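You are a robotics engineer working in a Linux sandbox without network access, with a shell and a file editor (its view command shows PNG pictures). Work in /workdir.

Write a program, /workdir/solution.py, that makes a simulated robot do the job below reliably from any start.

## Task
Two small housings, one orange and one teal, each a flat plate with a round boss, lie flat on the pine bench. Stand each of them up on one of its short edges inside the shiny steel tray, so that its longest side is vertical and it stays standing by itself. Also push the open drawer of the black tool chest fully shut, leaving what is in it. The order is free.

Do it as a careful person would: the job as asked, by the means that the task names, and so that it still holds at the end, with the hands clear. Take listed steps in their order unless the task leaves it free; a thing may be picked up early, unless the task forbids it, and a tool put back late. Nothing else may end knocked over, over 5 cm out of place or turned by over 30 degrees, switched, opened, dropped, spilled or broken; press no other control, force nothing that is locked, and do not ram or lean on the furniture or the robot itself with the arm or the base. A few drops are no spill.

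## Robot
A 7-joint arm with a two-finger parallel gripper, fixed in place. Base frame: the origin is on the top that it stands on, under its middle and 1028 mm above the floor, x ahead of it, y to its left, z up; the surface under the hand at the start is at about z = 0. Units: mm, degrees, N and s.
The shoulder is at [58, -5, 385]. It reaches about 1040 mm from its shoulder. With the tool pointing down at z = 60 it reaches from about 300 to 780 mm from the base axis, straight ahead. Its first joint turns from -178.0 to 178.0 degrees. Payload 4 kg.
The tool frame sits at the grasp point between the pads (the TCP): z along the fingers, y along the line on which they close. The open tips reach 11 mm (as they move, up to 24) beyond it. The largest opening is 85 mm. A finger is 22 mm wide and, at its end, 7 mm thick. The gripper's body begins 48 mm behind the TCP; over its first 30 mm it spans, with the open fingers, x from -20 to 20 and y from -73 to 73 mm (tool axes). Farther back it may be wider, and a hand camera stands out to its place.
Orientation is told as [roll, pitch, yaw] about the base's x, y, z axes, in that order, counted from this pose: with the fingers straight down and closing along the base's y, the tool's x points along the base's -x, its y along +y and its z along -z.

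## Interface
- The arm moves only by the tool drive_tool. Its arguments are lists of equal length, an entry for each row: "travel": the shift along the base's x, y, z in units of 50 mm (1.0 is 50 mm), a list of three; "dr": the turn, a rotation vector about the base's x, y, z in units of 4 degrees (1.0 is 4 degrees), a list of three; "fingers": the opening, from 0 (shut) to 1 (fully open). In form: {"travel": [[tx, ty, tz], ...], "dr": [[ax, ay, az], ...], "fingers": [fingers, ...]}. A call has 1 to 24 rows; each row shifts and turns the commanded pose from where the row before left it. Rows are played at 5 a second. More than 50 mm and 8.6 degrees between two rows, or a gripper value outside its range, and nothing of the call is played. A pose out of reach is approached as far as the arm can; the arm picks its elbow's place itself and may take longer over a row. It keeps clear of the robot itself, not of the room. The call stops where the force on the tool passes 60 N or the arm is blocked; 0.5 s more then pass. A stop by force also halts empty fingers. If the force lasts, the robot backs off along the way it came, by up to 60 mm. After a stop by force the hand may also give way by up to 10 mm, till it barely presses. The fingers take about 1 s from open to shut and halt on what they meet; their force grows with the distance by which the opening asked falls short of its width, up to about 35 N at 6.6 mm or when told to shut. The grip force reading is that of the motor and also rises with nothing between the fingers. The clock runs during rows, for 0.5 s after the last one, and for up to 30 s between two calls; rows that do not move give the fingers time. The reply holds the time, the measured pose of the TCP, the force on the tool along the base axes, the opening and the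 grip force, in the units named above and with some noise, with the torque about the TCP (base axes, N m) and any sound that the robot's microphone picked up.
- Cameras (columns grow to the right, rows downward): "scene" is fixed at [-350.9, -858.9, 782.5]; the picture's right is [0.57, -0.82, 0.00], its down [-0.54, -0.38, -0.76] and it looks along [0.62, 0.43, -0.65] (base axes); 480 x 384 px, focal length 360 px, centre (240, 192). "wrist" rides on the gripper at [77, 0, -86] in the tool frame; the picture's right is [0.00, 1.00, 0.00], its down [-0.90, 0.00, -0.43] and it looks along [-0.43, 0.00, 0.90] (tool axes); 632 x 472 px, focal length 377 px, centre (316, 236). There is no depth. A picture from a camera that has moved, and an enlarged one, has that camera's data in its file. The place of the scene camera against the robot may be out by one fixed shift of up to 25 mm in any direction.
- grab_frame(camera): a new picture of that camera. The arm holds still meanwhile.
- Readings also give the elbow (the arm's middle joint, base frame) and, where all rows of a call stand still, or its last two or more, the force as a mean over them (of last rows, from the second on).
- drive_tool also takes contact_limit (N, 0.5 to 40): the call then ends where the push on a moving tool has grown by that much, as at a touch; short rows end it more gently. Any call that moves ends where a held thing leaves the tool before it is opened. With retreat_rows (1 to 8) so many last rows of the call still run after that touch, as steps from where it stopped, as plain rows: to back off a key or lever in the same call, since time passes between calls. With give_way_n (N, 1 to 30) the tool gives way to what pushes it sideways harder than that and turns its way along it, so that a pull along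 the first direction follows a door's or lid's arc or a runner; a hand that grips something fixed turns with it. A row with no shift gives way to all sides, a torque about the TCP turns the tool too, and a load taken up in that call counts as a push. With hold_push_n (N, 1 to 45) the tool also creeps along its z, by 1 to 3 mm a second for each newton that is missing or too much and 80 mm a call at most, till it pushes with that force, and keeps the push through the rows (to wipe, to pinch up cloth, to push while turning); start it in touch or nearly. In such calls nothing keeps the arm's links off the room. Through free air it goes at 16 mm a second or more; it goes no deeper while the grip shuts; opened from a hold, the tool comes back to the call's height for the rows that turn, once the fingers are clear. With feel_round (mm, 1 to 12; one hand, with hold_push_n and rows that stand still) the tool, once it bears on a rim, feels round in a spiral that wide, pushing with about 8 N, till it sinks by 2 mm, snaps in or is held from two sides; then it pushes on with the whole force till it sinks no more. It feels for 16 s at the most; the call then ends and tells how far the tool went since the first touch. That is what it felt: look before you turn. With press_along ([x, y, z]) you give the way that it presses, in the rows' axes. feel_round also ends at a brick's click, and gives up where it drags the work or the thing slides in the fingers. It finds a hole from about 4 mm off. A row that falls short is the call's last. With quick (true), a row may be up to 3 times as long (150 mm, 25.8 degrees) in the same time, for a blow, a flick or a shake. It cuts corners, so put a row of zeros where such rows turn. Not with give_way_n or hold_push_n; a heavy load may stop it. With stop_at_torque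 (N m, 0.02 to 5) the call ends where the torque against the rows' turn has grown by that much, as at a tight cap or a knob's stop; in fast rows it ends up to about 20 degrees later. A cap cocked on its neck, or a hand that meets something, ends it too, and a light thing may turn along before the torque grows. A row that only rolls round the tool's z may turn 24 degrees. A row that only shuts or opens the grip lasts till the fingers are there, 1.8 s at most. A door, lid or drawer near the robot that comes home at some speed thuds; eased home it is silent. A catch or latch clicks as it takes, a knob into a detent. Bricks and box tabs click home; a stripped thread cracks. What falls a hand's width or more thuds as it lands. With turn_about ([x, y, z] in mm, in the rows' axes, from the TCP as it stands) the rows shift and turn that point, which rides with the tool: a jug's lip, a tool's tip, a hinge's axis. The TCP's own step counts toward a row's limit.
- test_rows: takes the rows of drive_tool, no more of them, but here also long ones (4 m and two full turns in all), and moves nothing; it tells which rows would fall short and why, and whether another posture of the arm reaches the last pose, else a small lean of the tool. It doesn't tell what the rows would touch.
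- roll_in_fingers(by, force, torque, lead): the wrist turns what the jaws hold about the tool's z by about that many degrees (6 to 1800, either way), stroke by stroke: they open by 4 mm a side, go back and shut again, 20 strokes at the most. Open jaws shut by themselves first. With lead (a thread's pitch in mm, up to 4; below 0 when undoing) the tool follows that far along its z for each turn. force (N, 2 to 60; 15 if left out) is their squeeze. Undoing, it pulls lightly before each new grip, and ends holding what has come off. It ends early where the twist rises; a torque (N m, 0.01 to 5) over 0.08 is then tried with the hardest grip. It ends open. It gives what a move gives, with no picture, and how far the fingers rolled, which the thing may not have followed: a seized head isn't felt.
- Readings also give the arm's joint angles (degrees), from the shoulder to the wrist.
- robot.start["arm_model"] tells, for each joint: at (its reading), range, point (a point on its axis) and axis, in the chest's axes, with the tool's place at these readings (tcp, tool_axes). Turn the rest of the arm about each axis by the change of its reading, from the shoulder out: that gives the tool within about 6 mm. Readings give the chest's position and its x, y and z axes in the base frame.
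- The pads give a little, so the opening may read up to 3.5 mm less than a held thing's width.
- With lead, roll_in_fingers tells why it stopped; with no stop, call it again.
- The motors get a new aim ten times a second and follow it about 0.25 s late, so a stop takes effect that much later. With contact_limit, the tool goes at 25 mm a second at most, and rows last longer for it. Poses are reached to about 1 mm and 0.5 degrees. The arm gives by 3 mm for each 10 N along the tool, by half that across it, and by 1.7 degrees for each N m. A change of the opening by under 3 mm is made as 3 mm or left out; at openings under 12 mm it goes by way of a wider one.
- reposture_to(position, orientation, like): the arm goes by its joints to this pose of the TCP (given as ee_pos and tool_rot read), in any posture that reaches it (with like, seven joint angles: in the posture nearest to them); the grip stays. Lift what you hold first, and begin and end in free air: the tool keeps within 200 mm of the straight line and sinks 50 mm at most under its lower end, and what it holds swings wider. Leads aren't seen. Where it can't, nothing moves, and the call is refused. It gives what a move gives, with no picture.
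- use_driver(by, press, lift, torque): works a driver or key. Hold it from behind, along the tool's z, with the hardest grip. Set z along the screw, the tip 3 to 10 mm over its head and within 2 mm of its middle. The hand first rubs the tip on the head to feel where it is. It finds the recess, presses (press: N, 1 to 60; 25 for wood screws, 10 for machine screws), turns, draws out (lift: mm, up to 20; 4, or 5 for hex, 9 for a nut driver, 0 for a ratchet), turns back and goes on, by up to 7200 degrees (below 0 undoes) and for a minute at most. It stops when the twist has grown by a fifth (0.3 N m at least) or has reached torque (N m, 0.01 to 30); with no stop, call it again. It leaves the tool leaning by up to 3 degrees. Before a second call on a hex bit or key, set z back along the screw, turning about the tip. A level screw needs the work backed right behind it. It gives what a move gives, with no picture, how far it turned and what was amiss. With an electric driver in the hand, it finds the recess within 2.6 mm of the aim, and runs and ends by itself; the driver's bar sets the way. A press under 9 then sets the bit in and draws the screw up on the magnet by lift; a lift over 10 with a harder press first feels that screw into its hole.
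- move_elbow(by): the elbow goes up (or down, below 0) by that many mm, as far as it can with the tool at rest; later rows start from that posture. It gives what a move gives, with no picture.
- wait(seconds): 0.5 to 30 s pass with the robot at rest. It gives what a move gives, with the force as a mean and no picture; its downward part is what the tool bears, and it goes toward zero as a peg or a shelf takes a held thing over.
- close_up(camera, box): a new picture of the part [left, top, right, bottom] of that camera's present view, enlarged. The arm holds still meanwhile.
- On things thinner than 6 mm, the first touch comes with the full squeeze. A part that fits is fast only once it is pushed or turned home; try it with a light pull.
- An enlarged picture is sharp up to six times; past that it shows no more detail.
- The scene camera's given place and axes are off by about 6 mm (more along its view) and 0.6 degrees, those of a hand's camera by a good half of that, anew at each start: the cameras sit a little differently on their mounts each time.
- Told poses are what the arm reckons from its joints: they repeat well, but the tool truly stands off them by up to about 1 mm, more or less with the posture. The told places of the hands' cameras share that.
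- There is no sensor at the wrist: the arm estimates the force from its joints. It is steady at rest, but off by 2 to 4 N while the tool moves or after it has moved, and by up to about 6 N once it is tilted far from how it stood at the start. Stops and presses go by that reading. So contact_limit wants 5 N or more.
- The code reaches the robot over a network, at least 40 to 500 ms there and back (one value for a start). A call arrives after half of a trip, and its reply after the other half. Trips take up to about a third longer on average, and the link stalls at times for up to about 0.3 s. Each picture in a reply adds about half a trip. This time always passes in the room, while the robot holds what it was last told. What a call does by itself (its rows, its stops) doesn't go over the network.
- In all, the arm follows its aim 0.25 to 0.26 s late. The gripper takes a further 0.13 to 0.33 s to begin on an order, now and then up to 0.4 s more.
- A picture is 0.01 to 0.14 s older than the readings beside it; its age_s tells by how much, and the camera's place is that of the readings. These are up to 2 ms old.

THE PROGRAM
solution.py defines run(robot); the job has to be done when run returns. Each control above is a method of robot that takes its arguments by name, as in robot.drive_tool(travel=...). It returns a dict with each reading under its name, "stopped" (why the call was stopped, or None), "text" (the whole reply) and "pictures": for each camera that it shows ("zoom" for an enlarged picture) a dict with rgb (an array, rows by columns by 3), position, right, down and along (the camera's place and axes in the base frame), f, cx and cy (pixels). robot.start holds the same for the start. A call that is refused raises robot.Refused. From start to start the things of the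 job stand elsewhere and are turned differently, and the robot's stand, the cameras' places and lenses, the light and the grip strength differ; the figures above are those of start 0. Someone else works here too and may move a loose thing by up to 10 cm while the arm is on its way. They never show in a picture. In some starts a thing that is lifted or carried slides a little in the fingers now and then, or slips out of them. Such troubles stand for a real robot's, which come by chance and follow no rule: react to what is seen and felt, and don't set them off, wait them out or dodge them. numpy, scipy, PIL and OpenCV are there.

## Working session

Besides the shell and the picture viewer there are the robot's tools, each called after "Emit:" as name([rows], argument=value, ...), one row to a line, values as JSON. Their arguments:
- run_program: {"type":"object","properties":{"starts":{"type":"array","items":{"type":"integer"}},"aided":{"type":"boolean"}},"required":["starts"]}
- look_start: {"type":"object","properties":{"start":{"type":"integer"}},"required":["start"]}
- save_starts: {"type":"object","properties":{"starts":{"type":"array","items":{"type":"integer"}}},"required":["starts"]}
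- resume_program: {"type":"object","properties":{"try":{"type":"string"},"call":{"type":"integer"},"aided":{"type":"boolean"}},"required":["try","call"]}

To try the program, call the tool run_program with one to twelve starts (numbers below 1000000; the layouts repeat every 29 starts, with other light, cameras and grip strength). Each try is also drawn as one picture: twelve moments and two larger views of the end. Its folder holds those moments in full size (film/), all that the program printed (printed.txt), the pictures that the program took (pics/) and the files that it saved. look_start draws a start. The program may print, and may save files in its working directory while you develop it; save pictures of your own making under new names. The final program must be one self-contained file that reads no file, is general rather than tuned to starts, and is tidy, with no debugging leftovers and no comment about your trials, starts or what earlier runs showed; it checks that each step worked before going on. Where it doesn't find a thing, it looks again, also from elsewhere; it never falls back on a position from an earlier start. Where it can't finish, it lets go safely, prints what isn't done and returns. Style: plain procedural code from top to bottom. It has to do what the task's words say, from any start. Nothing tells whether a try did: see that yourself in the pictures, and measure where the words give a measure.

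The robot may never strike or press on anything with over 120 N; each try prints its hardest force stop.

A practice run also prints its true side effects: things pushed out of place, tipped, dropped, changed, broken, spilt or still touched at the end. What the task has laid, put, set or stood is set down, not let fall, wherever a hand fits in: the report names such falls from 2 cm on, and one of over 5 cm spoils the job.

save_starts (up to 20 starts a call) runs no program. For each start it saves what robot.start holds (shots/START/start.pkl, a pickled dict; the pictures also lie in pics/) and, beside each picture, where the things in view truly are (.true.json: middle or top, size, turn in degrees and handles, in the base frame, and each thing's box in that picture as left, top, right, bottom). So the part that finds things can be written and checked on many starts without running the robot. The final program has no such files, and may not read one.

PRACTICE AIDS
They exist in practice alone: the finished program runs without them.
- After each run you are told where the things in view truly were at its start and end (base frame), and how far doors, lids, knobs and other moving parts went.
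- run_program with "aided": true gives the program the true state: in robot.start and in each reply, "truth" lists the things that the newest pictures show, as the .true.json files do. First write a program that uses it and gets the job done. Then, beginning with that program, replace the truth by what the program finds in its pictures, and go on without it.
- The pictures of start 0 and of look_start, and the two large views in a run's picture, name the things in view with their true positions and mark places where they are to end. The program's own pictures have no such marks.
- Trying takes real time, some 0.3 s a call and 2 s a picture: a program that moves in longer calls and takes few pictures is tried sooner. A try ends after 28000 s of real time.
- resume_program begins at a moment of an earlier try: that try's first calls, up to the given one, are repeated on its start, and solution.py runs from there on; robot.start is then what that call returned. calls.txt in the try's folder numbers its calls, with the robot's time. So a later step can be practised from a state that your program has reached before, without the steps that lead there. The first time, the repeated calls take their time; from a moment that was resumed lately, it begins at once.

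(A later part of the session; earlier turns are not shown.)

```bash
cd /workdir && cat src/p3b_track.py src/p4_plan.py
```

```text
# ---------------------------------------------------------------- keeping track

def shown_share(views, points):
    return np.max([sample(view, "open", points) for view in views], axis=0).mean()


def track_tray(views):
    """Find the tray anew, unless the views miss its place."""
    known = world["tray"]
    if known is None or shown_share(views, from_frame(known, rim_points(0.0))) > 0.7:
        frame = find_tray(views, known)
        world["tray"] = known if frame is None else frame
        if frame is not None: report("tray", world["tray"], fit_tray(views, world["tray"])[1]) #DBG


def housing_sightings(views, colour):
    """For each spot on the open bench with a patch of a housing's colour and size: views and pixel."""
    patches = []
    for view in views:
        for pixel, area in find_blobs(view, colour):
            spot = cast(view, pixel, 15.0)
            size = area * (project(view, spot)[1] / view["f"]) ** 2
            if 400.0 < size < 7000.0 and furniture_distance(spot) > 0.0 and np.hypot(*spot[:2]) < 950.0:
                patches.append((area, spot, view, pixel))
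    patches.sort(key=lambda patch: -patch[0])
    sightings = []
    while patches:
        _, spot, _, pixel = patches[0]
        near = [np.linalg.norm(patch[1] - spot) < 35.0 for patch in patches]
        seers = {id(patch[2]): patch[2] for patch, is_near in zip(patches, near) if is_near}
        sightings.append((list(seers.values())[:3], pixel))
        patches = [patch for patch, is_near in zip(patches, near) if not is_near]
    return sightings


def track_housing(views, colour):
    """Find a housing anew; doubt or forget it if the views show its place without it."""
    known = world["housings"].get(colour)
    place_shown = known is not None and shown_share(views, housing_points(known)) > 0.9
    blobs = sorted(housing_blobs(views, colour), key=lambda blob: -blob["area"] * (1 + blob["whole"]))
    trials = []
    while blobs:
        near = [np.linalg.norm(blob["spot"] - blobs[0]["spot"]) < 35.0 for blob in blobs]
        if known is None or place_shown or blobs[0]["whole"]:
            trials.append(fit_resting([blob for blob, is_near in zip(blobs, near) if is_near][:3]))
        blobs = [blob for blob, is_near in zip(blobs, near) if not is_near]
    pose, misfit = min(trials, key=lambda trial: trial[1], default=(None, np.inf))
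    report(colour, pose, misfit, *sorted(t[1] for t in trials)[1:]) #DBG
    if misfit < MISFIT_LIMIT:
        world["housings"][colour], world["last_place"][colour] = pose, pose[0]
        world["unsure"].discard(colour)
    elif place_shown:
        world["unsure"].add(colour)
        if coloured_share(views, colour, known) < 0.25:
            del world["housings"][colour]


def map_clutter(views):
    """Carve the free space out of the ground plan: what a view sees the bench through is free."""
    solid = True
    heights = np.zeros((len(PLAN_AXIS), len(PLAN_AXIS)))
    for level in PLAN_LEVELS:
        grid = ground_grid(PLAN_AXIS, level)
        taken = np.array([sample(view, "taken", grid) for view in views])
        solid = solid & (taken.min(axis=0) > -0.5)
        if level == PLAN_LEVELS[0]:
            solid = ndimage.binary_opening(solid, np.ones((2, 2)), border_value=1)
            seen_taken = solid & ((taken > 0.5).sum(axis=0) > 1)
        heights[solid] = level + 5.0
    if world["heights"] is not None:
        heights = np.where(seen_taken & (world["heights"] == 0), heights, np.minimum(heights, world["heights"]))
    grid = ground_grid(PLAN_AXIS, 5.0)
    if world["tray"] is not None:
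        local = to_frame(world["tray"], grid)
        heights[rim_distance(local[..., 0], local[..., 1]) < 16.0] = 0.0
    for middle, axes in world["housings"].values():
        heights[box_distance((grid - middle) @ axes, -PLATE_HALF, HOUSING_HIGH) < 14.0] = 0.0
    heights[np.minimum(furniture_distance(grid), box_distance(grid, *STAND_BOXES[0])) < 14.0] = 0.0
    world["heights"] = heights
    world["clutter"] = np.stack([ndimage.distance_transform_edt(heights < level) * PLAN_CELL - PLAN_CELL / 2
                                 for level in PLAN_LEVELS], axis=-1).clip(0.0).astype(np.float32)


def observe(views):
    """Bring what is known of the bench up to date."""
    track_tray(views)
    for colour in COLOURS:
        if colour != world["held"]:
            track_housing(views, colour)
    map_clutter(views)


def stands_in_tray(colour):
    pose = world["housings"].get(colour)
    if pose is None or world["tray"] is None or colour in world["unsure"] or abs(pose[1][2, 0]) < 0.985:
        return False
    local = to_frame(world["tray"], housing_points(pose))
    return rim_distance(local[:, 0], local[:, 1]).max() < -3.0


# ---------------------------------------------------------------- keeping clear

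def lattice(low, high, spacing):
    """Points on the faces of a box."""
    axes = [np.linspace(start, end, int((end - start) / spacing) + 2) for start, end in zip(low, high)]
    points = np.array(list(itertools.product(*axes)))
    return points[box_distance(points, low, high) > -1e-6]


def hand_spheres(opening, grip):
    """Centres in the tool frame and radii of spheres on the hand and on the housing in this grip."""
    finger = np.vstack([lattice(low, high, spacing)
                        for (low, high), spacing in zip(finger_boxes(opening), (13, 19, 16, 20))])
    camera = [(x, y, z) for x, z in CAMERA_OUTLINE for y in (-22.0, -7.0, 7.0, 22.0)]
    fittings = np.vstack([camera] + [lattice(low, high, 25) for low, high in HAND_BOXES])
    parts = [(finger, 0.0), (finger * [1, -1, 1], 0.0), (fittings, 2.0),
             ([(0.0, 0.0, z) for z in (-110.0, -135.0, -160.0)], 43.0),
             ([(0.0, 0.0, z) for z in (-195.0, -225.0, -255.0, -285.0)], 54.0)]
    if grip is not None:
        parts.append((grip[0] + lattice(-PLATE_HALF, HOUSING_HIGH, 25) @ grip[1].T, 4.0))
    return (np.vstack([centres for centres, _ in parts]),
            np.concatenate([np.full(len(centres), radius) for centres, radius in parts]))


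def clutter_distance(points):
    if world["clutter"] is None:
        return points[..., 2] - PLAN_LEVELS[-1]
    cells = np.clip(np.rint((points[..., :2] - PLAN_AXIS[0]) / PLAN_CELL), 0, len(PLAN_AXIS) - 1).astype(int)
    aside = world["clutter"][cells[..., 0], cells[..., 1]]
    above = np.maximum(points[..., 2:] - PLAN_LEVELS - 5.0, 0.0)
    return np.sqrt((aside**2 + above**2).min(axis=-1))


def obstacle_distance(points, skip=None):
    """Distance from all that stands on the bench, less the doubt about where it stands."""
    distances = [furniture_distance(points) - 15.0, clutter_distance(points) - 3.0]
    distances += [box_distance(points, low, high) - 3.0 for low, high in STAND_BOXES]
    if world["tray"] is not None:
        local = to_frame(world["tray"], points)
        wall = np.maximum(box_distance(local[..., :2], -TRAY_HALF, TRAY_HALF),
                          -rim_distance(local[..., 0], local[..., 1]) - 4.0)
        distances.append(np.hypot(np.maximum(wall, 0.0), np.maximum(local[..., 2] - TRAY_RIM, 0.0)) - 3.0)
    for colour, (middle, axes) in world["housings"].items():
        if colour != skip:
            distances.append(box_distance((points - middle) @ axes, -PLATE_HALF, HOUSING_HIGH) - 5.0)
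    return np.min(distances, axis=0)


def column_distance(points):
    """Distance from the robot's own column, up to its shoulder."""
    offset = points - arm["points"][1]
    offset[..., 2] = np.maximum(offset[..., 2], 0.0)
    return np.linalg.norm(offset, axis=-1) - COLUMN_RADIUS


def hand_clearance(tcps, tools, opening, grip=None, skip=None, tip_floor=-100.0):
    """Room round the hand in each pose; the finger tips and their load may go down to tip_floor."""
    centres, radii = hand_spheres(opening, grip)
    floor = np.where(centres[:, 2] > -25.0, tip_floor, max(tip_floor, 3.0))
    rooms = [np.zeros(0)]
    for first in range(0, len(tcps), 100):
        batch = slice(first, first + 100)
        points = tcps[batch, None] + centres @ tools[batch].transpose(0, 2, 1)
        room = np.min([obstacle_distance(points, skip), column_distance(points), points[..., 2] - floor], axis=0)
        rooms.append((room - radii).min(axis=1))
    return np.concatenate(rooms)


def arm_clearance(postures):
    """Room round the upper arm and the forearm in each posture."""
    joints = forward(postures)[2]
    share = np.linspace(0.0, 1.0, 8)[:, None]
    upper = joints[:, None, 1] + share[1:] * (joints[:, None, 3] - joints[:, None, 1])
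    fore = joints[:, None, 3] + share * (joints[:, None, 5] - joints[:, None, 3])
    points = np.concatenate([upper, fore], axis=1)
    room = np.min([obstacle_distance(points), points[..., 2], CEILING - points[..., 2]], axis=0)
    return np.minimum(room.min(axis=1), column_distance(fore).min(axis=1)) - ARM_RADIUS


def transit_clearance(postures):
    tcps, tools = forward(postures)[:2]
    hand = hand_clearance(tcps, tools, arm["opening"], world["grip"], tip_floor=20.0)
    return np.minimum(hand, arm_clearance(postures))


# ---------------------------------------------------------------- planning

def joint_distance(change):
    return np.linalg.norm(change * [1.0, 1.0, 0.7, 0.8, 0.6, 0.6, 0.5], axis=-1)


def plan_route(goal):
    """Postures that lead to the goal with room to spare, or None."""
    start = posture_now()
    margin = min(20.0, transit_clearance(np.array([start, goal])).min() - 2.0)

    def passable(origin, end):
        steps = np.linspace(0.0, 1.0, int(joint_distance(end - origin) / 2.5) + 3)[1:-1, None]
        return all(transit_clearance(origin + (end - origin) * part).min() > margin
                   for part in (steps[len(steps) // 2 % 5::5], steps) if len(part))

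    if passable(start, goal):
        return [goal]
    random = np.random.default_rng(int(arm["reply"]["t"] * 10))
    shares = np.clip(random.uniform(-0.3, 1.3, (500, 1)), 0.0, 1.0)
    spread = random.uniform(0.1, 1.0, (500, 1)) * [25, 25, 15, 25, 30, 35, 30]
    detours = start + (goal - start) * shares + spread * (random.normal(size=(500, 7)) - [0, 0.7, 0, 0, 0, 0, 0])
    detours = detours[joint_margin(detours) > JOINT_MARGIN]
    nodes = np.vstack([start, goal, detours[transit_clearance(detours) > margin + 15.0]])
    costs = joint_distance(nodes[:, None] - nodes) + 10.0
    costs[0, 1] = costs[1, 0] = np.inf
    checked = {}
    for _ in range(400):
        lengths, previous = csgraph.dijkstra(costs, indices=1, return_predecessors=True)
        if np.isinf(lengths[0]):
            break
        path = [0]
        while path[-1] != 1:
            path.append(previous[path[-1]])
        for edge in zip(path, path[1:]):
            if edge not in checked:
                checked[edge] = passable(nodes[edge[0]], nodes[edge[1]])
            if not checked[edge]:
                costs[edge] = costs[edge[::-1]] = np.inf
                costs[[node for node in edge if node > 1]] += 3.0
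                break
        else:
            return list(nodes[path[1:]])
    return None


def plan_strokes(starts, ends, tools, merits):
    """Score, start posture and end pose of the straight tool moves that the arm can make, best first."""
    chosen = np.argsort(-merits)[:250]
    chosen = chosen[np.isfinite(merits[chosen])]
    if not len(chosen):
        return []
    postures, index = find_postures(starts[chosen], tools[chosen])
    index = chosen[index]
    if not len(index):
        return []
    moved, margin, room = postures, joint_margin(postures), arm_clearance(postures)
    for share in (0.34, 0.67, 1.0):
        moved, reached = converge(moved, starts[index] + share * (ends - starts)[index], tools[index], 3)
        margin = np.minimum(margin, joint_margin(moved) * reached)
        room = np.minimum(room, arm_clearance(moved))
    scores = (merits[index] + 0.25 * np.minimum(margin, 30.0) + 0.15 * np.minimum(room, 50.0)
              - 0.03 * joint_distance(postures - posture_now()))
    return [(scores[row], postures[row], (ends[index[row]], tools[index[row]])) for row in np.argsort(-scores)
            if margin[row] > JOINT_MARGIN and room[row] > 5.0]


def plan_descents(tcps, tools, merits, opening, grip=None, skip=None):
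    """The ways to come straight down to one of these poses, best first."""
    above = tcps + HOVER
    room = hand_clearance(tcps, tools, opening, grip, skip)
    for tcp, tool in world["blocked"]:
        room[(np.linalg.norm(tcps - tcp, axis=1) < 8.0) & (np.abs(tools - tool).max(axis=(1, 2)) < 0.2)] = 0.0
    fits = room > 0.0
    room_above = hand_clearance(above[fits], tools[fits], opening if skip is None else FULL_OPENING, grip)
    room[fits] = np.minimum(room[fits], room_above - 3.0)
    return plan_strokes(above, tcps, tools, np.where(room > 0.0, merits + np.minimum(room, 15.0), -np.inf))


def grip_options(pose):
    """TCPs, tool axes and widths of the ways to grip a resting housing."""
    middle, axes = pose
    top = housing_points(pose)[:, 2].max()
    lowest = max(floor_height(middle) + 2.5, top - 28.0)
    holds = [(axes[:, 1], middle, 2 * PLATE_HALF[1], lowest),
             (axes[:, 0], middle, 2 * PLATE_HALF[0], lowest),
             (axes[:, 2], middle + axes[:, 2] * (BOSS_TOP - PLATE_HALF[2]) / 2, BOSS_TOP + PLATE_HALF[2], lowest)]
    if axes[2, 2] > 0.9:
        holds += [(axes[:, side], middle, 2 * BOSS_RADIUS, middle[2] + PLATE_HALF[2] + 1.5) for side in (0, 1)]
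    options = []
    for (across, centre, width, height), side, tilt in itertools.product(holds, (90.0, -90.0), GRIP_TILTS):
        if abs(across[2]) > 0.3 or (tilt and width == 2 * BOSS_RADIUS):
            continue
        heading = np.degrees(np.arctan2(across[1], across[0])) + side
        tool = tool_axes(heading, tilt)
        corner = tool @ [-PAD_HALF * np.clip(tilt / 30.0, -1.0, 1.0), 0.0, tip_reach(width)]
        toward_hand = turn("z", heading)[:, 0] * -np.sign(tilt) * GRIP_OFFSET * (abs(tilt) > 30.0)
        options.append((np.r_[centre[:2], height] + toward_hand - corner, tool, width))
    return options


def plan_setting(grip, poses, merits, opening):
    """The ways to set a housing in this grip down in one of the poses, best first."""
    tools = np.array([axes for _, axes in poses]) @ grip[1].T
    tcps = np.array([middle for middle, _ in poses]) - tools @ grip[0]
    downward = tools[:, 2, 2] < -0.45
    return plan_descents(tcps[downward], tools[downward], np.array(merits)[downward], opening, grip)


def upright_poses():
    """Poses of a housing that stands in the tray, and their merits: far end first, then apart."""
    inmates = [middle for middle, _ in world["housings"].values() if floor_height(middle) > 0.0]
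    poses, merits = [], []
    for x, y in itertools.product((-45.0, -33.0, 0.0, 33.0, 45.0), (-18.0, 0.0, 18.0)):
        middle = from_frame(world["tray"], [x, y, TRAY_FLOOR + PLATE_HALF[0]])
        farther = np.hypot(*from_frame(world["tray"], [x, 0.0, 0.0])[:2]) - np.hypot(*world["tray"][:2])
        merit = 0.15 * np.linalg.norm(middle - inmates[0]) if inmates else 0.15 * abs(x) + 0.1 * farther
        for yaw, end in itertools.product(np.arange(0.0, 360.0, 15.0), (90.0, -90.0)):
            poses.append((middle, turn("z", world["tray"][2] + yaw) @ turn("y", end)))
            merits.append(merit - 0.05 * abs(y))
    return poses, merits


def staging_poses(pose):
    """Poses for a housing on open bench, on the face that it rests on, and their merits."""
    height = pose[0][2] - floor_height(pose[0])
    yaw_now = np.degrees(np.arctan2(pose[1][1, 0], pose[1][0, 0]))
    poses, merits = [pose], [-30.0]
    for bearing, radius in itertools.product(np.arange(-90.0, 91.0, 7.5), (400.0, 450.0, 500.0, 550.0)):
        middle = from_frame((*arm["points"][1][:2], bearing), [radius - 60.0, 0.0, height])
        room = obstacle_distance(middle[None])[0]
        if room > 60.0 and floor_height(middle) == 0.0:
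            for yaw in (-45.0, 0.0, 45.0, 135.0, 180.0, 225.0):
                poses.append((middle, turn("z", bearing + yaw - yaw_now) @ pose[1]))
                merits.append(0.2 * min(room, 140.0) - 0.01 * np.linalg.norm(middle - pose[0]))
    return poses, merits


def in_tool(pose, tcp, tool):
    return (pose[0] - tcp) @ tool, tool.T @ pose[1]


def plan_grips(colour, direct):
    """Ways to take a housing, best first: ones that can stand it in the tray, or else any."""
    pose = world["housings"][colour]
    others = {name: other for name, other in world["housings"].items() if name != colour}
    everything, settings, plans = world["housings"], {}, []
    for (tcp, tool, width), gap in itertools.product(grip_options(pose), FINGER_GAPS):
        ways = plan_descents(tcp[None], tool[None], np.array([gap]), width + 2 * gap, skip=colour)
        grip = in_tool(pose, tcp, tool)
        if not ways or (direct and abs(grip[1][1, 0]) > 0.5):
            continue
        merit = 15.0 * (width != 2 * BOSS_RADIUS) + 15.0 * abs(tool[2, 2])
        if direct:
            key = (width, round(tool[2, 0], 2))
            if key not in settings:
                world["housings"] = others
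                settings[key] = plan_setting(grip, *upright_poses(), width + 2 * RELEASE_GAP)
                world["housings"] = everything
            if not settings[key] or width == 2 * BOSS_RADIUS:
                continue
            merit = max(score - 0.03 * joint_distance(posture - ways[0][1])
                        + 0.03 * joint_distance(posture - posture_now()) for score, posture, _ in settings[key])
        plans.append((ways[0][0] + merit, ways[0][1], (tcp, tool, width, gap)))
    return sorted(plans, key=lambda plan: -plan[0])


def plan_views(target, distance, headings, leans, stride):
    """Ways to see a target from two places stride apart, best first."""
    tools, starts, ends, merits = [], [], [], []
    for heading, lean in itertools.product(headings, leans):
        tool = tool_axes(heading, lean + CAMERA_LEAN)
        tcp = target - tool_axes(heading, lean + 6.0)[:, 2] * distance - tool @ CAMERA_IN_TOOL
        for side in (-0.5, 0.5):
            tools.append(tool)
            starts.append(tcp + side * stride * tool[:, 1])
            ends.append(tcp - side * stride * tool[:, 1])
            merits.append(-0.2 * abs(lean - leans[0]))
    tools, starts, ends = np.array(tools), np.array(starts), np.array(ends)
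    room = np.minimum(*(hand_clearance(tcps, tools, arm["opening"], world["grip"]) for tcps in (starts, ends)))
    return plan_strokes(starts, ends, tools, np.where(room > 25.0, merits, -np.inf))


def plan_push():
    """Ways to push the drawer shut by its handle with the finger tips, best first."""
    chest = world["chest"]
    inward = turn("z", chest[2])[:, 0]
    tools, ends, merits = [], [], []
    for along, swerve, tilt in itertools.product((70.0, 105.0, 155.0), (0.0, 12.0, 24.0, 35.0), (60.0, 68.0, 76.0)):
        tool = tool_axes(chest[2] - swerve, tilt)
        axis = from_frame(chest, [HANDLE_X, -along, HANDLE_Z])
        tools.append(tool)
        ends.append(axis - tool[:, 2] * (HANDLE_RADIUS + tip_reach(0.0)))
        merits.append(0.2 * tilt - 0.1 * swerve + 0.02 * along)
    tools, ends = np.array(tools), np.array(ends)
    starts = ends - inward * (world["drawer"] + PUSH_RUN_UP)
    room = hand_clearance(starts, tools, 0.0)
    opening, world["drawer"] = world["drawer"], 0.0
    for share in (0.0, 0.5):
        room = np.minimum(room, hand_clearance(starts + (1 - share) * opening * inward, tools, 0.0))
    ways = plan_strokes(starts, ends, tools, np.where(room > 5.0, merits, -np.inf))
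    world["drawer"] = opening
    return ways
```

```bash
cd /workdir && cat src/p5_job.py src/p6_debug.py
```

```text
# ---------------------------------------------------------------- getting about

def rise(robot, height):
    """Lift the tool by up to this height, as far as that gains or keeps room."""
    tcp, tool = arm["aim"]
    stops = tcp + np.linspace(0.0, height, 5)[:, None] * [0.0, 0.0, 1.0]
    room = hand_clearance(stops, np.array([tool] * len(stops)), arm["opening"], world["grip"])
    return slide(robot, stops[room >= min(room[0], 20.0)][-1])


def reach(robot, ways):
    """Go to the start of the best way that there is a route to; give what belongs to it, or None."""
    held = world["held"]
    for _, posture, detail in ways[:5]:
        route = plan_route(posture)
        dbg("route", route and len(route), np.round(posture), *dbg_route(route)) #DBG
        if route is not None and all(swing(robot, waypoint) for waypoint in route) and world["held"] == held:
            return detail
        dbg("  no way", arm["reply"]["stopped"]) #DBG
        rise(robot, 60.0)
        if world["held"] != held:
            break
    return None


def view_pair(robot, target, distance, headings, leans):
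    """Two views of a target from places a little apart; none if the arm cannot get there."""
    end = reach(robot, plan_views(target, distance, headings, leans, 130.0))
    if end is None:
        return []
    first = look(robot)
    slide(robot, end[0], step=33.0)
    return [first, look(robot)]


def sweep(robot, bearings):
    """Views straight down from high over the bench, at these bearings round the robot."""
    shoulder = arm["points"][1]
    if abs(bearings[0] - posture_now()[0]) > abs(bearings[-1] - posture_now()[0]):
        bearings = bearings[::-1]
    views = []
    for bearing in bearings:
        tcp = from_frame((*shoulder[:2], bearing), SWEEP_PLACE)
        postures = find_postures(tcp[None], tool_axes(bearing, CAMERA_LEAN)[None], (0.0,))[0]
        if world["chest"] is None:
            arrived = swing(robot, postures[0])
        else:
            arrived = reach(robot, [(0.0, postures[0], True)])
        if arrived:
            views.append(look(robot))
    return views


def survey(robot):
    """Look over the bench, more widely if something is missing. True if the chest was found."""
    scene = analyse(robot.start["pictures"]["scene"])
    views = []
    for bearings in SWEEPS:
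        views += sweep(robot, bearings)
        if world["chest"] is None:
            calibrate_camera(views)
            views = [analyse(view["picture"], view["hand"]) for view in views]
            world["chest"], world["drawer"] = find_chest(views, scene)
            if world["chest"] is not None: report("chest", world["chest"], world["drawer"]) #DBG
        if world["chest"] is not None:
            observe(views)
            if world["tray"] is not None and len(world["housings"]) + bool(world["held"]) == len(COLOURS):
                break
    return world["chest"] is not None


def inspect(robot, target, leans=(0.0, -15.0, 15.0, 30.0)):
    """Take a close look at a place."""
    views = view_pair(robot, np.r_[target[:2], 10.0], 330.0, range(0, 360, 20), leans)
    if views:
        observe(views)


# ---------------------------------------------------------------- the drawer

def measure_drawer(robot):
    """Look at the chest's front and note where it and its drawer are. True if that worked."""
    chest = world["chest"]
    target = from_frame(chest, [HANDLE_X - world["drawer"] / 2, -85.0, 100.0])
    views = view_pair(robot, target, 360.0, chest[2] - np.array([0.0, 15.0, 30.0, 45.0]), (35.0, 45.0, 25.0))
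    if not views:
        return False
    frame, drawer, contrast = fit_chest(views, chest)
    report("chest", frame, drawer, contrast) #DBG
    if contrast < 0.45:
        return False
    world["chest"], world["drawer"] = frame, max(drawer, 0.0)
    return True


def push_drawer(robot, limits):
    """Push the handle with the shut fingers, going on to the next force limit only if it sticks."""
    set_fingers(robot, 0.0)
    end = reach(robot, plan_push())
    if end is not None:
        inward, home, start = turn("z", world["chest"][2])[:, 0], end[0], arm["aim"][0]
        slide(robot, home - 60.0 * inward, step=5.0, contact_limit=limits[0])
        for limit in limits:
            slide(robot, home + 70.0 * inward, step=2.5, contact_limit=limit)
            world["drawer"] = max((home - read_pose(arm["reply"])[0]) @ inward, 0.0)
            dbg("push", limit, round((read_pose(arm["reply"])[0] - home) @ inward, 1), bool(arm["reply"]["stopped"]), np.round(np.array(arm["reply"]["ft_force"]) @ turn("z", world["chest"][2]), 1)) #DBG
            if world["drawer"] < 15.0:
                break
        slide(robot, arm["aim"][0] - inward * min(70.0, (arm["aim"][0] - start) @ inward), step=15.0)
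        rise(robot, 60.0)
    set_fingers(robot, FULL_OPENING)


def shut_drawer(robot):
    """True once a look shows the drawer flush with the others."""
    measured = measure_drawer(robot)
    for attempt in range(len(PUSH_LIMITS) + 1):
        if measured:
            push_drawer(robot, PUSH_LIMITS[min(attempt, len(PUSH_LIMITS) - 1):])
        measured = measure_drawer(robot)
        if measured and world["drawer"] < FLUSH:
            return True
    return False


# ---------------------------------------------------------------- the housings

def find_housing(robot, colour):
    """Seek a housing round its last place, in the tray and all over the bench. True if seen well."""
    place = world["last_place"].get(colour, world["tray"])
    inspect(robot, place)
    if colour not in world["housings"] and np.linalg.norm(place[:2] - world["tray"][:2]) > 60.0:
        inspect(robot, world["tray"])
    if colour not in world["housings"]:
        survey(robot)
    if colour not in world["housings"]:
        return False
    if colour in world["unsure"]:
        inspect(robot, world["last_place"][colour], (15.0, -15.0, 30.0))
    elif np.linalg.norm(world["last_place"][colour][:2] - place[:2]) > 60.0:
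        inspect(robot, world["last_place"][colour])
    return colour in world["housings"] and colour not in world["unsure"]


def sight_housing(robot, colour, expected):
    """From close above: the housing's pose, or None if it does not lie as expected."""
    view = look(robot)
    pixel = project(view, expected[0])[0]
    blobs = [blob for blob in find_blobs(view, colour, 0.1) if np.linalg.norm(blob["middle"] - pixel) < 110.0]
    if not blobs:
        dbg("  not sighted") #DBG
        return None
    pose, misfit = fit_pose([max(blobs, key=lambda blob: blob["area"])], expected, *ON_THE_GROUND)
    report(colour, pose, misfit, "sight", np.round(pose[0] - expected[0], 1)) #DBG
    if misfit > MISFIT_LIMIT or np.linalg.norm(pose[0] - expected[0]) > 9.0 or angle_between(pose[1], expected[1]) > 8.0:
        return None
    return pose


def let_go(robot, opening):
    """Open the fingers and lift them clear."""
    world["held"] = world["grip"] = None
    set_fingers(robot, opening)
    slide(robot, arm["aim"][0] + HOVER, step=12.0)


def take(robot, colour):
    """Grip a housing and lift it. True if it is in the fingers."""
    plans = plan_grips(colour, True) or plan_grips(colour, False)
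    chosen = reach(robot, plans)
    if chosen is None:
        world["blocked"] = []
        return False
    tcp, tool, width, gap = chosen
    dbg("take", colour, len(plans), width, gap, round(np.degrees(np.arcsin(tool[2, 0]))), round(plans[0][0], 1)) #DBG
    planned = world["housings"][colour]
    pose = sight_housing(robot, colour, planned)
    if pose is None:
        world["blocked"].append((tcp, tool))
        return False
    tcp = tcp + (pose[0] - planned[0]) / 2.0
    set_fingers(robot, width + 2 * gap)
    slide(robot, tcp + HOVER, tool)
    ready = (slide(robot, tcp + [0.0, 0.0, 30.0], step=5.0, contact_limit=12.0)
             and sight_housing(robot, colour, pose) is not None)
    if ready:
        slide(robot, tcp, step=3.0, contact_limit=10.0)
        ready = arm["aim"][0][2] < tcp[2] + 3.0
    if ready:
        ready = width - 5.0 < set_fingers(robot, 0.0) < width + 3.0 and sight_housing(robot, colour, pose) is not None
        dbg("  grip", arm["reply"]["width"], arm["reply"]["gripper_force"], arm["reply"]["ft_force"]) #DBG
    if not ready:
        dbg("  not ready", np.round(arm["aim"][0] - tcp, 1)) #DBG
        world["blocked"].append((tcp, tool))
        let_go(robot, width + 2 * gap)
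        return False
    middle, axes = in_tool(planned, *read_pose(arm["reply"]))
    middle[1] = in_tool(planned, *chosen[:2])[0][1]
    world["held"], world["grip"] = colour, (middle, axes)
    del world["housings"][colour]
    slide(robot, arm["aim"][0] + HOVER, step=10.0)
    return world["held"] is not None


def has_slid(view):
    """Measure how the housing sits in the fingers, and note it if that has changed."""
    tcp, tool = read_pose(arm["reply"])
    expected = (tcp + tool @ world["grip"][0], tool @ world["grip"][1])
    pixel = project(view, expected[0])[0]
    blobs = [blob for blob in find_blobs(view, world["held"], 0.0) if np.linalg.norm(blob["middle"] - pixel) < 110.0]
    if not blobs:
        return False
    blob = max(blobs, key=lambda blob: blob["area"])
    pose, misfit = fit_pose([blob], expected, [6.0, 3.0, 6.0], [0.5, 8.0, 0.5], tool)
    dbg("  in hand", np.round((pose[0] - expected[0]) @ tool, 1), np.round(Rotation.from_matrix(pose[1] @ expected[1].T).as_rotvec(degrees=True) @ tool, 1), round(misfit, 2), arm["reply"]["width"]) #DBG
    report(world["held"], expected, misfit, "held") #DBG
    return False


def tray_in_place(view):
    """Whether a view from over the tray shows its rim where it is known to be."""
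    frame, contrast = fit_tray([view], world["tray"])
    report("tray", frame, contrast, "hover") #DBG
    shift = from_frame(frame, rim_points(0.0)) - from_frame(world["tray"], rim_points(0.0))
    return contrast > 0.4 and np.abs(shift).max() < 9.0


def touch_down(robot, tcp, leeway):
    """Lower the held housing till the ground bears it. True if that was within leeway of the plan."""
    if slide(robot, tcp + [0.0, 0.0, 14.0], step=5.0, contact_limit=10.0):
        has_slid(look(robot)) #DBG
        slide(robot, tcp - [0.0, 0.0, 12.0], step=1.2, contact_limit=6.0)
    dbg("  touch", bool(arm["reply"]["stopped"]), np.round(arm["aim"][0] - tcp, 1), arm["reply"]["width"]) #DBG
    return arm["aim"][0][2] < tcp[2] + leeway


def set_down(robot, ways, check_tray):
    """Carry the held housing along the best way and leave it there, if all is as planned."""
    colour, grip = world["held"], world["grip"]
    end = reach(robot, ways)
    if end is None:
        return
    tcp, tool = end
    goal = (tcp + tool @ grip[0], tool @ grip[1])
    in_tray = floor_height(goal[0]) > 0.0
    dbg("set", np.round(to_frame(world["tray"], goal[0])), round(np.degrees(np.arcsin(tool[2, 0]))), round(ways[0][0], 1)) #DBG
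    view = look(robot)
    if has_slid(view):
        return
    if in_tray and check_tray and not tray_in_place(view):
        inspect(robot, world["tray"])
        return
    landed = touch_down(robot, tcp, 10.0 if in_tray else 40.0)
    if world["held"] and landed:
        world["housings"][colour], world["last_place"][colour] = goal, goal[0]
        world["unsure"].add(colour)
        let_go(robot, arm["reply"]["width"] + 2 * RELEASE_GAP)
        return
    if world["held"]:
        world["blocked"].append(end)
    slide(robot, tcp + HOVER, step=12.0)


def move_housing(robot, colour):
    """One go at a housing: stand it in the tray, or lay it where it can be taken better."""
    before = world["housings"][colour]
    if take(robot, colour):
        has_slid(look(robot))
    for attempt in range(9):
        if not world["held"]:
            break
        opening = arm["reply"]["width"] + 2 * RELEASE_GAP
        ways = plan_setting(world["grip"], *upright_poses(), opening) if attempt < 6 else []
        set_down(robot, ways or plan_setting(world["grip"], *staging_poses(before), opening), attempt < 2)
    if world["held"]:
        world["last_place"][colour] = arm["aim"][0]
        touch_down(robot, np.r_[arm["aim"][0][:2], 15.0], 0.0)
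        let_go(robot, arm["reply"]["width"] + 2 * RELEASE_GAP)
    set_fingers(robot, FULL_OPENING)


def stand_housings(robot):
    """Work on the housings by turns till a look shows each of them standing in the tray."""
    turns = dict.fromkeys(COLOURS, 0)
    for _ in range(ROUNDS):
        todo = [colour for colour in COLOURS if not stands_in_tray(colour)]
        if not todo:
            return
        colour = min(todo, key=turns.get)
        turns[colour] += 1
        dbg("ROUND", colour) #DBG
        for _ in range(3):
            if not find_housing(robot, colour) or stands_in_tray(colour):
                break
            move_housing(robot, colour)
        else:
            find_housing(robot, colour)


def run(robot):
    dbg_start(robot) #DBG
    load_arm(robot.start)
    outward = (arm["aim"][0] - arm["points"][1])[:2]
    outward *= min(1.0, SWEEP_PLACE[0] / np.linalg.norm(outward))
    slide(robot, np.r_[arm["points"][1][:2] + outward, SWEEP_PLACE[2]], step=35.0)
    if not survey(robot):
        print("Nothing is done: the tool chest was not found.")
        return

    drawer_shut = shut_drawer(robot)
    if world["tray"] is None:
        survey(robot)
    if world["tray"] is not None:
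        stand_housings(robot)
    drawer_shut = drawer_shut or shut_drawer(robot)

    left = [f"the {colour} housing does not stand in the tray" for colour in COLOURS if not stands_in_tray(colour)]
    if not drawer_shut:
        left.append("the drawer was not seen shut")
    print("Not done: " + "; ".join(left) + "." if left else "Done: drawer shut, both housings stand in the tray.")
    dbg("END"); dbg_end() #DBG
DBG = {"truth": {}, "log": [], "lines": []} #DBG
def dbg(*a): #DBG
    DBG["lines"].append(" ".join(str(x) for x in (f"{arm['reply']['t']:.0f}", *a))); open("log.txt", "w").write("\n".join(DBG["lines"]) + "\n") #DBG
def dbg_end(): #DBG
    import pickle; pickle.dump(DBG["log"], open("log.pkl", "wb")) #DBG
def dbg_truth(reply, keep=False): #DBG
    if keep: #DBG
        DBG["log"].append(dict(t=arm["reply"]["t"], truth=reply.get("truth"), hand=(*read_pose(arm["reply"]), arm["reply"]["width"]), shift=arm["camera_shift"], q=posture_now(), world={k: (dict(v) if k == "housings" else v) for k, v in world.items() if k not in ("heights", "clutter")})); dbg_end() #DBG
    for t in reply.get("truth") or []: #DBG
        if "top" not in t: DBG["truth"][t["name"]] = t #DBG
def dbg_start(robot): #DBG
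    np.set_printoptions(suppress=True, linewidth=200) #DBG
    dbg_truth(robot.start) #DBG
def report(name, pose, *rest): #DBG
    T = DBG["truth"]; rest = [round(float(r), 2) if isinstance(r, (float, np.floating)) else r for r in rest] #DBG
    if pose is None: return #DBG
    if name in COLOURS: #DBG
        t = T.get(name + " printed housing"); kind = ["stand", "edge", "flat"][int(np.abs(pose[1][2]).argmax())] + ("-down" if pose[1][2, 2] < -0.9 else "") #DBG
        c = pose[0] + 3 * pose[1][:, 2] #DBG
        if t: dbg(name, kind, "err", np.round(c - t["centre"], 1), round((np.degrees(np.arctan2(pose[1][1, 0], pose[1][0, 0])) - t["yaw"] + 90) % 180 - 90, 1), "tilt", t["tilt"], round(np.degrees(np.arccos(pose[1][2, 2])), 1), *rest) #DBG
        else: dbg(name, kind, np.round(c), *rest) #DBG
    elif name == "tray": #DBG
        t = T.get("screw tray") #DBG
        dbg(name, *(("err", np.round(pose[:2] - t["centre"][:2], 1), round((pose[2] - t["yaw"] + 90) % 180 - 90, 1)) if t else (np.round(pose),)), *rest) #DBG
    else: #DBG
        t = T.get("tool chest tape drawer") #DBG
        if t: #DBG
            h = from_frame(pose, [HANDLE_X - rest[0], -328, HANDLE_Z]) #DBG
            dbg(name, "err", np.round((h - t["handles"][0]) @ turn("z", pose[2]), 1), round((pose[2] - np.degrees(np.arctan2(-t["axis"][1], -t["axis"][0])) + 180) % 360 - 180, 1), "now", t["now"], *rest) #DBG
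        else: dbg(name, np.round(pose), *rest) #DBG
def dbg_route(route): #DBG
    if not route or not world["held"]: return () #DBG
    q = np.vstack([np.linspace(a, b, 20) for a, b in zip([posture_now()] + route, route)]); p = forward(q)[0] #DBG
    return ("carry top", round(p[:, 2].max()), "len", round(np.linalg.norm(np.diff(p, axis=0), axis=1).sum()), "direct", round(np.linalg.norm(p[0] - p[-1]))) #DBG
```

```bash
cd /workdir && cat t21.py && cat t20.py && cat t16.py && cat t19.py && cat show.py && cat brief.sh && cat t4.py
```

```text
from t20 import *
import itertools
from scipy import optimize
from scipy.spatial.transform import Rotation
TH=float(os.environ.get('TH',3.5));RR=float(os.environ.get('RR',2.8));HW=float(os.environ.get('HW',1.5));PW=float(os.environ.get('PW',.5));BW=float(os.environ.get('BW',.5))
dirs=np.array([d for d in itertools.product((0,1),repeat=3) if any(d)],float);dirs/=np.linalg.norm(dirs,axis=1,keepdims=True)
PL=np.vstack([(S.PLATE_HALF-RR+RR*dirs)*s for s in itertools.product((1,-1),repeat=3)])
b=np.radians(np.arange(0,360,15.));RING=np.c_[np.cos(b),np.sin(b),0*b]
BOSS=np.vstack([RING*10+[0,0,h] for h in (6,14)])
def rim(px,n):
    hull=px[cv2.convexHull(px.astype(np.float32),returnPoints=False)[:,0]];hull=np.vstack([hull,hull[:1]])
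    sides=np.diff(hull,axis=0);L=np.linalg.norm(sides,axis=1)+1e-9;cum=np.r_[0,np.cumsum(L)]
    t=(np.arange(n)+.5)/n*cum[-1];k=np.searchsorted(cum,t)-1
    return hull[k]+sides[k]*((t-cum[k])/L[k])[:,None],sides[k][:,::-1]*[1,-1]/L[k][:,None]
def samp(im,p): return cv2.remap(im,p[None].astype(np.float32),None,cv2.INTER_LINEAR,borderMode=cv2.BORDER_REPLICATE)[0]
BASE=float(os.environ.get('BASE',.1));BR=float(os.environ.get('BR',11));BH=float(os.environ.get('BH',13));HR=float(os.environ.get('HR',3.3))
BOSS=np.vstack([RING*BR+[0,0,h] for h in (7,BH)])
def score(v,im,col,pose,gap,hue):
    P=lambda x:S.project(v,pose[0]+x@pose[1].T)[0]
    sight=(v['position']-pose[0])@pose[1]
    facing=S.ramp(sight[2]/np.linalg.norm(sight),.2,.4)
    (p,n)=(np.vstack(x) for x in zip(rim(P(PL),100),rim(P(BOSS),30),rim(P(RING*HR+[0,0,BH]),20)))
    a,b,c,d=(samp(im,p+k*n) for k in (-gap-3,-gap,gap,gap+3))
    edge=(np.linalg.norm((b-c)[:,:3],axis=1)/100+.01)**PW
    gate=np.clip(a[:,3]-d[:,3],0,1)
    w=np.r_[gate[:100]+BASE*a[:100,3],np.maximum(gate,BW*facing*a[:,3])[100:130],HW*facing*d[130:,3]*(c[130:,1]>b[130:,1])]
    return ((w*edge).sum()+hue*(b-c)[:130,3].sum())/100
def fit(v,col,e,tool):
    def image(sig): return cv2.GaussianBlur(np.dstack([v['rgb'],v[col]]).astype(np.float32),(0,0),sig)
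    ray=e[0]-v['position'];ray-=tool[:,1]*(ray@tool[:,1]);ray/=np.linalg.norm(ray);B=np.c_[np.cross(tool[:,1],ray),tool[:,1],ray]
    mv=lambda c:(e[0]+B@c[:3],Rotation.from_rotvec(tool[:,1]*c[3],degrees=True).as_matrix()@e[1])
    im=image(2.)
    G=np.array(list(itertools.product(np.arange(-16,16.1,1.6),[0],np.arange(-12,16.1,4),np.arange(-16,16.1,8))))
    pen=lambda c:.00005*(c[0]**2+c[2]**2+c[3]**2)
    sc=np.array([score(v,im,col,mv(c),3.,1.)-pen(c) for c in G]);out=[]
    im2=image(.8)
    for k in np.argsort(-sc)[:4]:
        c=G[k]
        for i,gap,h in ((im,2.,.5),(im2,1.,.3)):
            r=optimize.minimize(lambda c:pen(c)-score(v,i,col,mv(c),gap,h),c,method='Nelder-Mead',options=dict(initial_simplex=c+np.vstack([np.zeros(4),np.diag([.5,.5,2,3])])*gap/2,xatol=.1,fatol=1e-3));c=r.x
        out.append((r.fun,c))
    f,c=min(out,key=lambda o:o[0]);return mv(c),c,-f,np.ptp([o[1][3] for o in out])
if __name__=='__main__':
  D=pickle.load(open('v/ih.pkl','rb')) if os.path.exists('v/ih.pkl') else None
  if D is None:
    D=[(d,l,f,col,e,T) for d,l,f,col,e,T in inhand()];pickle.dump(D,open('v/ih.pkl','wb'))
  E=[];t0=time.time();D=[x for x in D if not (x[0]=='010_start4' and x[1]['t']>380)]
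  for d,l,f,col,e,T in D:
    if d<'013': e=(e[0]+e[1][:,2],e[1])
    v=view(l,f);tool=l['hand'][1];p,c,s,spread=fit(v,col,e,tool)
    tilt=np.degrees(np.arccos(np.clip(p[1][2,2],-1,1)));te=np.degrees(np.arccos(np.clip(e[1][2,2],-1,1)))
    err=(p[0]+3*p[1][:,2]-T['centre'])@tool;dt=tilt-T['tilt'];slid=np.linalg.norm(e[0]+3*e[1][:,2]-T['centre'])
    gt=round(np.degrees(np.arctan2(*(tool.T@e[1][:,2])[[0,2]])))
    E.append((abs(dt),np.linalg.norm(err)))
    if len(sys.argv)>1 or abs(dt)>TH or np.linalg.norm(err)>TH+1.5: print(d,round(l['t']),col,gt,'c',np.round(c,1),'err',np.round(err,1),'dtilt',round(dt,1),'true slide',round(slid,1),round(T['tilt']-te),'s',round(s,2),round(spread,1))
  print(len(E),np.round(np.percentile(E,[50,90,100],axis=0).T,1),round((time.time()-t0)/len(E),2))
from show import *
np.set_printoptions(suppress=True,linewidth=200)
S.load_arm(pickle.load(open('shots/0/start.pkl','rb')))
def inhand(pats=('runs/01*',)):
    for d in sorted(sum((glob.glob(p) for p in pats),[])):
        if not os.path.exists(d+'/log.pkl'): continue
        last=-9
        for l,f in logged(d):
            col=l['world']['held']
            if col and l['world']['grip'] is not None and l['hand'][2]>10 and l['t']-last>1.5 and l['truth']:
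                last=l['t'];tcp,tool,w=l['hand'];g=l['world']['grip']
                T=[t for t in l['truth'] if t['name'].startswith(col+' printed') and 'top' not in t]
                if T: yield d[5:],l,f,col,(tcp+tool@g[0],tool@g[1]),T[0]
if __name__=='__main__':
    ims=[]
    for d,l,f,col,e,T in list(inhand(('runs/012*',)))[::4]:
        v=view(l,f);px=S.project(v,e[0])[0].astype(int);o=np.clip(px-95,0,[442,282])
        ims.append(cv2.resize(np.ascontiguousarray(v['rgb'][o[1]:o[1]+190,o[0]:o[0]+190,::-1]),None,fx=1.35,fy=1.35,interpolation=cv2.INTER_CUBIC))
    print(len(ims));cv2.imwrite('v/a.png',mont(ims[:20],5))
from show import *
from t8 import calibrated
np.set_printoptions(suppress=True,linewidth=200)
S.load_arm(pickle.load(open('shots/0/start.pkl','rb')))
def sets():
    for d in sorted(glob.glob('runs/006*')+glob.glob('runs/008*')):
        s=startof(d);P,_=calibrated(d);T=things(s%29);o,R,a=room(s)
        S.world.update(chest=true_chest(s),drawer=120.,tray=np.r_[o[:2],a])
        yield d,0,[S.analyse(c,hand_of(c)) for c in P[1:6]],{c:T.get(c+' printed housing') for c in S.COLOURS}
    for d in sorted(glob.glob('runs/01*')):
        if not os.path.exists(d+'/log.pkl'): continue
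        P=logged(d);
        if not P[0][0]['truth']: continue
        def tr(ls):
            T={}
            for l in ls:
                for t in l['truth'] or []:
                    if 'printed housing' in t['name'] and 'top' not in t and 'goal' not in t['name']: T[t['name'].split()[0]]=t
            return T
        S.world.update(P[6][0]['world']);sh=P[6][0]['shift']
        yield d,0,[view(dict(l,shift=sh),f) for l,f in P[:5]],tr([l for l,f in P[:5]])
        for k,(l,f) in enumerate(P):
            if k>8 and 1<l['t']-P[k-1][0]['t']<2.5 and not l['world']['held'] and l['hand'][0][2]<250:
                S.world.update(l['world']);yield d,round(l['t']),[view(*P[k-1]),view(l,f)],tr([P[k-1][0],l])
def sil(v,pose):
    m=np.zeros(v['open'].shape,np.uint8)
    for part in (S.PLATE,S.BOSS):
        px=S.project(v,pose[0]+part@pose[1].T)[0];cv2.fillConvexPoly(m,cv2.convexHull((px*8).astype(np.int32)),1,shift=3)
    return (m>0)&(v['open']>.5)
if __name__=='__main__':
  rows=[]
  for d,t,V,T in sets():
    for col in S.COLOURS:
        blobs=sorted(S.housing_blobs(V,col),key=lambda b:-b['area']*(1+b['whole']))
        while blobs:
            near=[np.linalg.norm(b['spot']-blobs[0]['spot'])<35 for b in blobs];G=[b for b,n in zip(blobs,near) if n][:3];blobs=[b for b,n in zip(blobs,near) if not n]
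            pose,m=S.fit_resting(G)
            if m>2.5 and not (T.get(col) and np.linalg.norm((pose[0]-T[col]['centre'])[:2])<25): continue
            true=bool(T.get(col)) and np.linalg.norm((pose[0]-T[col]['centre'])[:2])<25
            cov=[];ch=[];tot=np.zeros(2)
            for v in V:
                k=sil(v,pose)
                if k.sum()<30: continue
                r,g,b=v['rgb'][k&v[col]].astype(float).T if (k&v[col]).any() else (np.ones(1),)*3
                tot+=[(k&v[col]).sum(),k.sum()]
                if (k&v[col]).any(): ch.append(np.percentile((g-r if col=='teal' else r-g)/(np.maximum(r,g)+30),90))
            kind=["stand","edge","flat"][int(np.abs(pose[1][2]).argmax())]+("D" if pose[1][2,2]<-.9 else "")
            rows.append((true,col,d[5:],t,kind,T[col]['tilt'] if true else -1,len(G),sum(b['whole'] for b in G),round(m,2),round(tot[0]/max(tot[1],1),2),round(max(ch,default=0),2)))
  pickle.dump(rows,open('v/rows.pkl','wb'))
from t16 import *
import t16
rows=[];t0=time.time()
part=int(sys.argv[1])
for k,(d,t,V,T) in enumerate(sets()):
    if k%2!=part or (d.endswith('010_start4') and t>300): continue
    for col in S.COLOURS:
        for G,px in S.housing_sightings(V,col):
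            pose,m=S.fit_resting(G,col,px);true=bool(T.get(col)) and np.linalg.norm((pose[0]-T[col]['centre'])[:2])<25
            tilt=round(np.degrees(np.arccos(np.clip(pose[1][2,2],-1,1))))
            e=np.linalg.norm(pose[0]+3*pose[1][:,2]-T[col]['centre']) if true else 0
            rows.append((bool(true),col,d[5:],t,tilt,T[col]['tilt'] if true else -1,len(G),round(float(S.shown_share(G,S.housing_points(pose))),1),round(float(e),1),S.DBG['trials'],round(float(m),2)))
pickle.dump(rows,open(f'v/rows{part}.pkl','wb'));print((time.time()-t0)/len(rows))
"""show.py run times [crop]: wrist pictures at robot times, with blob outlines (magenta) and the believed housings (green)"""
from t2 import *
import sys
def rundir(name): return sorted(glob.glob('runs/'+name))[-1]
def logged(d):
    L=pickle.load(open(d+'/log.pkl','rb'));F=sorted(glob.glob(d+'/pics/*_wrist.png'))[1:]
    return list(zip(L,F[-len(L):]))
def view(l,f):
    S.arm['camera_shift']=l['shift'];return S.analyse(load(f[:-4]),l['hand'])
def draw(v,crop=None):
    im=np.ascontiguousarray(v['rgb'][:,:,::-1]);k=1;o=np.zeros(2)
    if crop is not None:
        px=np.clip(S.project(v,crop)[0].astype(int),[70,70],[562,402]);o=px-70;k=3
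        im=cv2.resize(im[o[1]:o[1]+140,o[0]:o[0]+140],None,fx=3,fy=3,interpolation=cv2.INTER_CUBIC)
    for col in S.COLOURS:
        for b in S.find_blobs(v,col):
            for p in b['outline']: cv2.circle(im,tuple(int(x) for x in (p-o+.5)*k),1,(255,0,255),-1)
    return im
if __name__=='__main__':
    ims=[]
    for name,ts in zip(sys.argv[2::2],sys.argv[3::2]):
        P=logged(rundir(name))
        for t in ts.split(','):
            l,f=min(P,key=lambda p:abs(p[0]['t']-float(t)));v=view(l,f);crop=None
            if sys.argv[1]=='tray': crop=np.r_[l['world']['tray'][:2],20]
            elif sys.argv[1] in S.COLOURS: crop=[x for x in l['truth'] if x['name'].startswith(sys.argv[1]+' printed')][0]['centre']
            im=draw(v,crop);cv2.putText(im,f"{name} t={l['t']:.0f}",(5,20),0,.6,(0,0,255),2);ims.append(im)
    cv2.imwrite('v/a.png',mont(ims,2 if sys.argv[1]=='full' else 3))
for d in "$@"; do echo "== $d"; grep -E "ROUND|take|LOST|STOP|REFUSED|not |no way|in hand|held|set |touch|carry|SOUND|route None" $d/log.txt | sed -E 's/route ([0-9]+) \[[^]]*\]/r\1/; s/; the commanded pose.*//; s/  +/ /g' | cut -c1-110; done
from t2 import *
import sys
np.set_printoptions(suppress=True,linewidth=200)
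def setup(s):
    st=pickle.load(open(f'shots/{s}/start.pkl','rb')); S.load_arm(st)
    o,R,a=room(s);T=things(s)
    S.world.update(chest=true_chest(s),drawer=120.,tray=np.r_[o[:2],a],housings={},held=None,grip=None)
    for c in S.COLOURS:
        t=T.get(c+' printed housing') or things(s+29 if s+29<40 else s).get(c+' printed housing')
        if t: S.world['housings'][c]=(np.r_[t['centre'][:2],7.],S.turn('z',t['yaw']))
    g=S.ground_grid(S.PLAN_AXIS,5.);h=np.zeros(g.shape[:2])
    for n,t in T.items():
        if n in('tape measure','pliers'):
            l=S.to_frame((*t['centre'][:2],t['yaw']),g);h[(abs(l[...,0])<t['size'][0]/2+3)&(abs(l[...,1])<t['size'][1]/2+3)]=t['size'][2]+10
    S.world['heights']=h
    S.world['clutter']=np.stack([S.ndimage.distance_transform_edt(h<level)*4-2 for level in S.PLAN_LEVELS],-1).clip(0).astype(np.float32)
    return st,o,R
if __name__=='__main__':
  for s in range(29):
    st,o,R=setup(s)
    tcp,tool=S.arm['aim']
    up=np.array([tcp+[0,0,z] for z in np.linspace(0,460-tcp[2],5)])
    rc=S.hand_clearance(up,np.array([tool]*5),85.)
    t=time.time();w,e=S.plan_push();tp=time.time()-t
    out=f"{s} start {np.round((tcp-o)@R)} rise {rc.min():.0f} push {len(w)} {w and round(w[0][0])}"
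    S.world['drawer']=0.
    for c in list(S.world['housings']):
        t=time.time();p=S.plan_grips(c,True)
        out+=f" | {c} {len(p)} "+(f"{p[0][0]:.0f} t{np.degrees(np.arcsin(p[0][2][1][2,0])):.0f} g{p[0][2][3]:.0f}" if p else f"any {len(S.plan_grips(c,False))}")+f" {time.time()-t:.1f}s"
    print(out,flush=True)
```

```bash
cd /workdir && ls runs && sh brief.sh runs/012_start17 | head -120
```

```text
003_start2
004_start2
005_start17
006_start0
006_start25
006_start31
006_start7
007_start16
008_start31
008_start58
008_start60
008_start63
008_start65
008_start72
008_start75
008_start80
008_start82
008_start83
009_start17
010_start1
010_start17
010_start4
011_start16
011_start2
011_start26
011_start4
012_start0
012_start16
012_start17
012_start2
012_start5
012_start6
== runs/012_start17
51 SOUND heard: thud
68 ROUND orange
83 take orange 14 40.0 11.0 55 74.5
98 in hand [-0.2 -0.3 2. ] [-0. 0.3 0.1] 0.09 40.0
98 orange flat err [-0.7 -0.5 -0.3] 0.1 tilt 0 0.0 0.09 held
98 r2 carry top 154 len 290 direct 253
108 set [45. 0. 29.] -35 36.8
108 in hand [-2.3 -0.7 2.5] [-0. 1.1 0. ] 0.1 40.0
108 orange stand err [-0.9 -0.4 0.5] 19.8 tilt 90 89.8 0.1 held
112 in hand [-2.8 -0.9 2.2] [-0.1 2.3 -0. ] 0.15 40.0
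112 orange stand err [-0.4 -0.2 0.3] -16.3 tilt 90 89.9 0.15 held
116 touch True [-0.6 0.8 0.5] 40.0
138 ROUND teal
156 take teal 22 40.0 11.0 55 75.8
171 in hand [-0.5 -0.8 1.5] [-0.1 -3.6 0.2] 0.13 40.0
171 teal flat err [-0.3 0.6 -0. ] -0.2 tilt 0 0.0 0.13 held
171 r2 carry top 159 len 309 direct 276
184 set [-45. 0. 29.] -35 39.1
184 in hand [-2.6 -0.3 1.2] [-0.1 2.1 0.1] 0.25 40.0
184 teal stand err [-0.2 -0.4 -0.1] 64.0 tilt 90 89.8 0.25 held
187 in hand [-2.5 -0.5 1.1] [-0. -2.1 -0. ] 1.69 40.0
187 teal stand err [-0.5 -0.5 0.5] 88.4 tilt 90 89.9 1.69 held
191 touch True [0.3 0.1 0.3] 40.0
```

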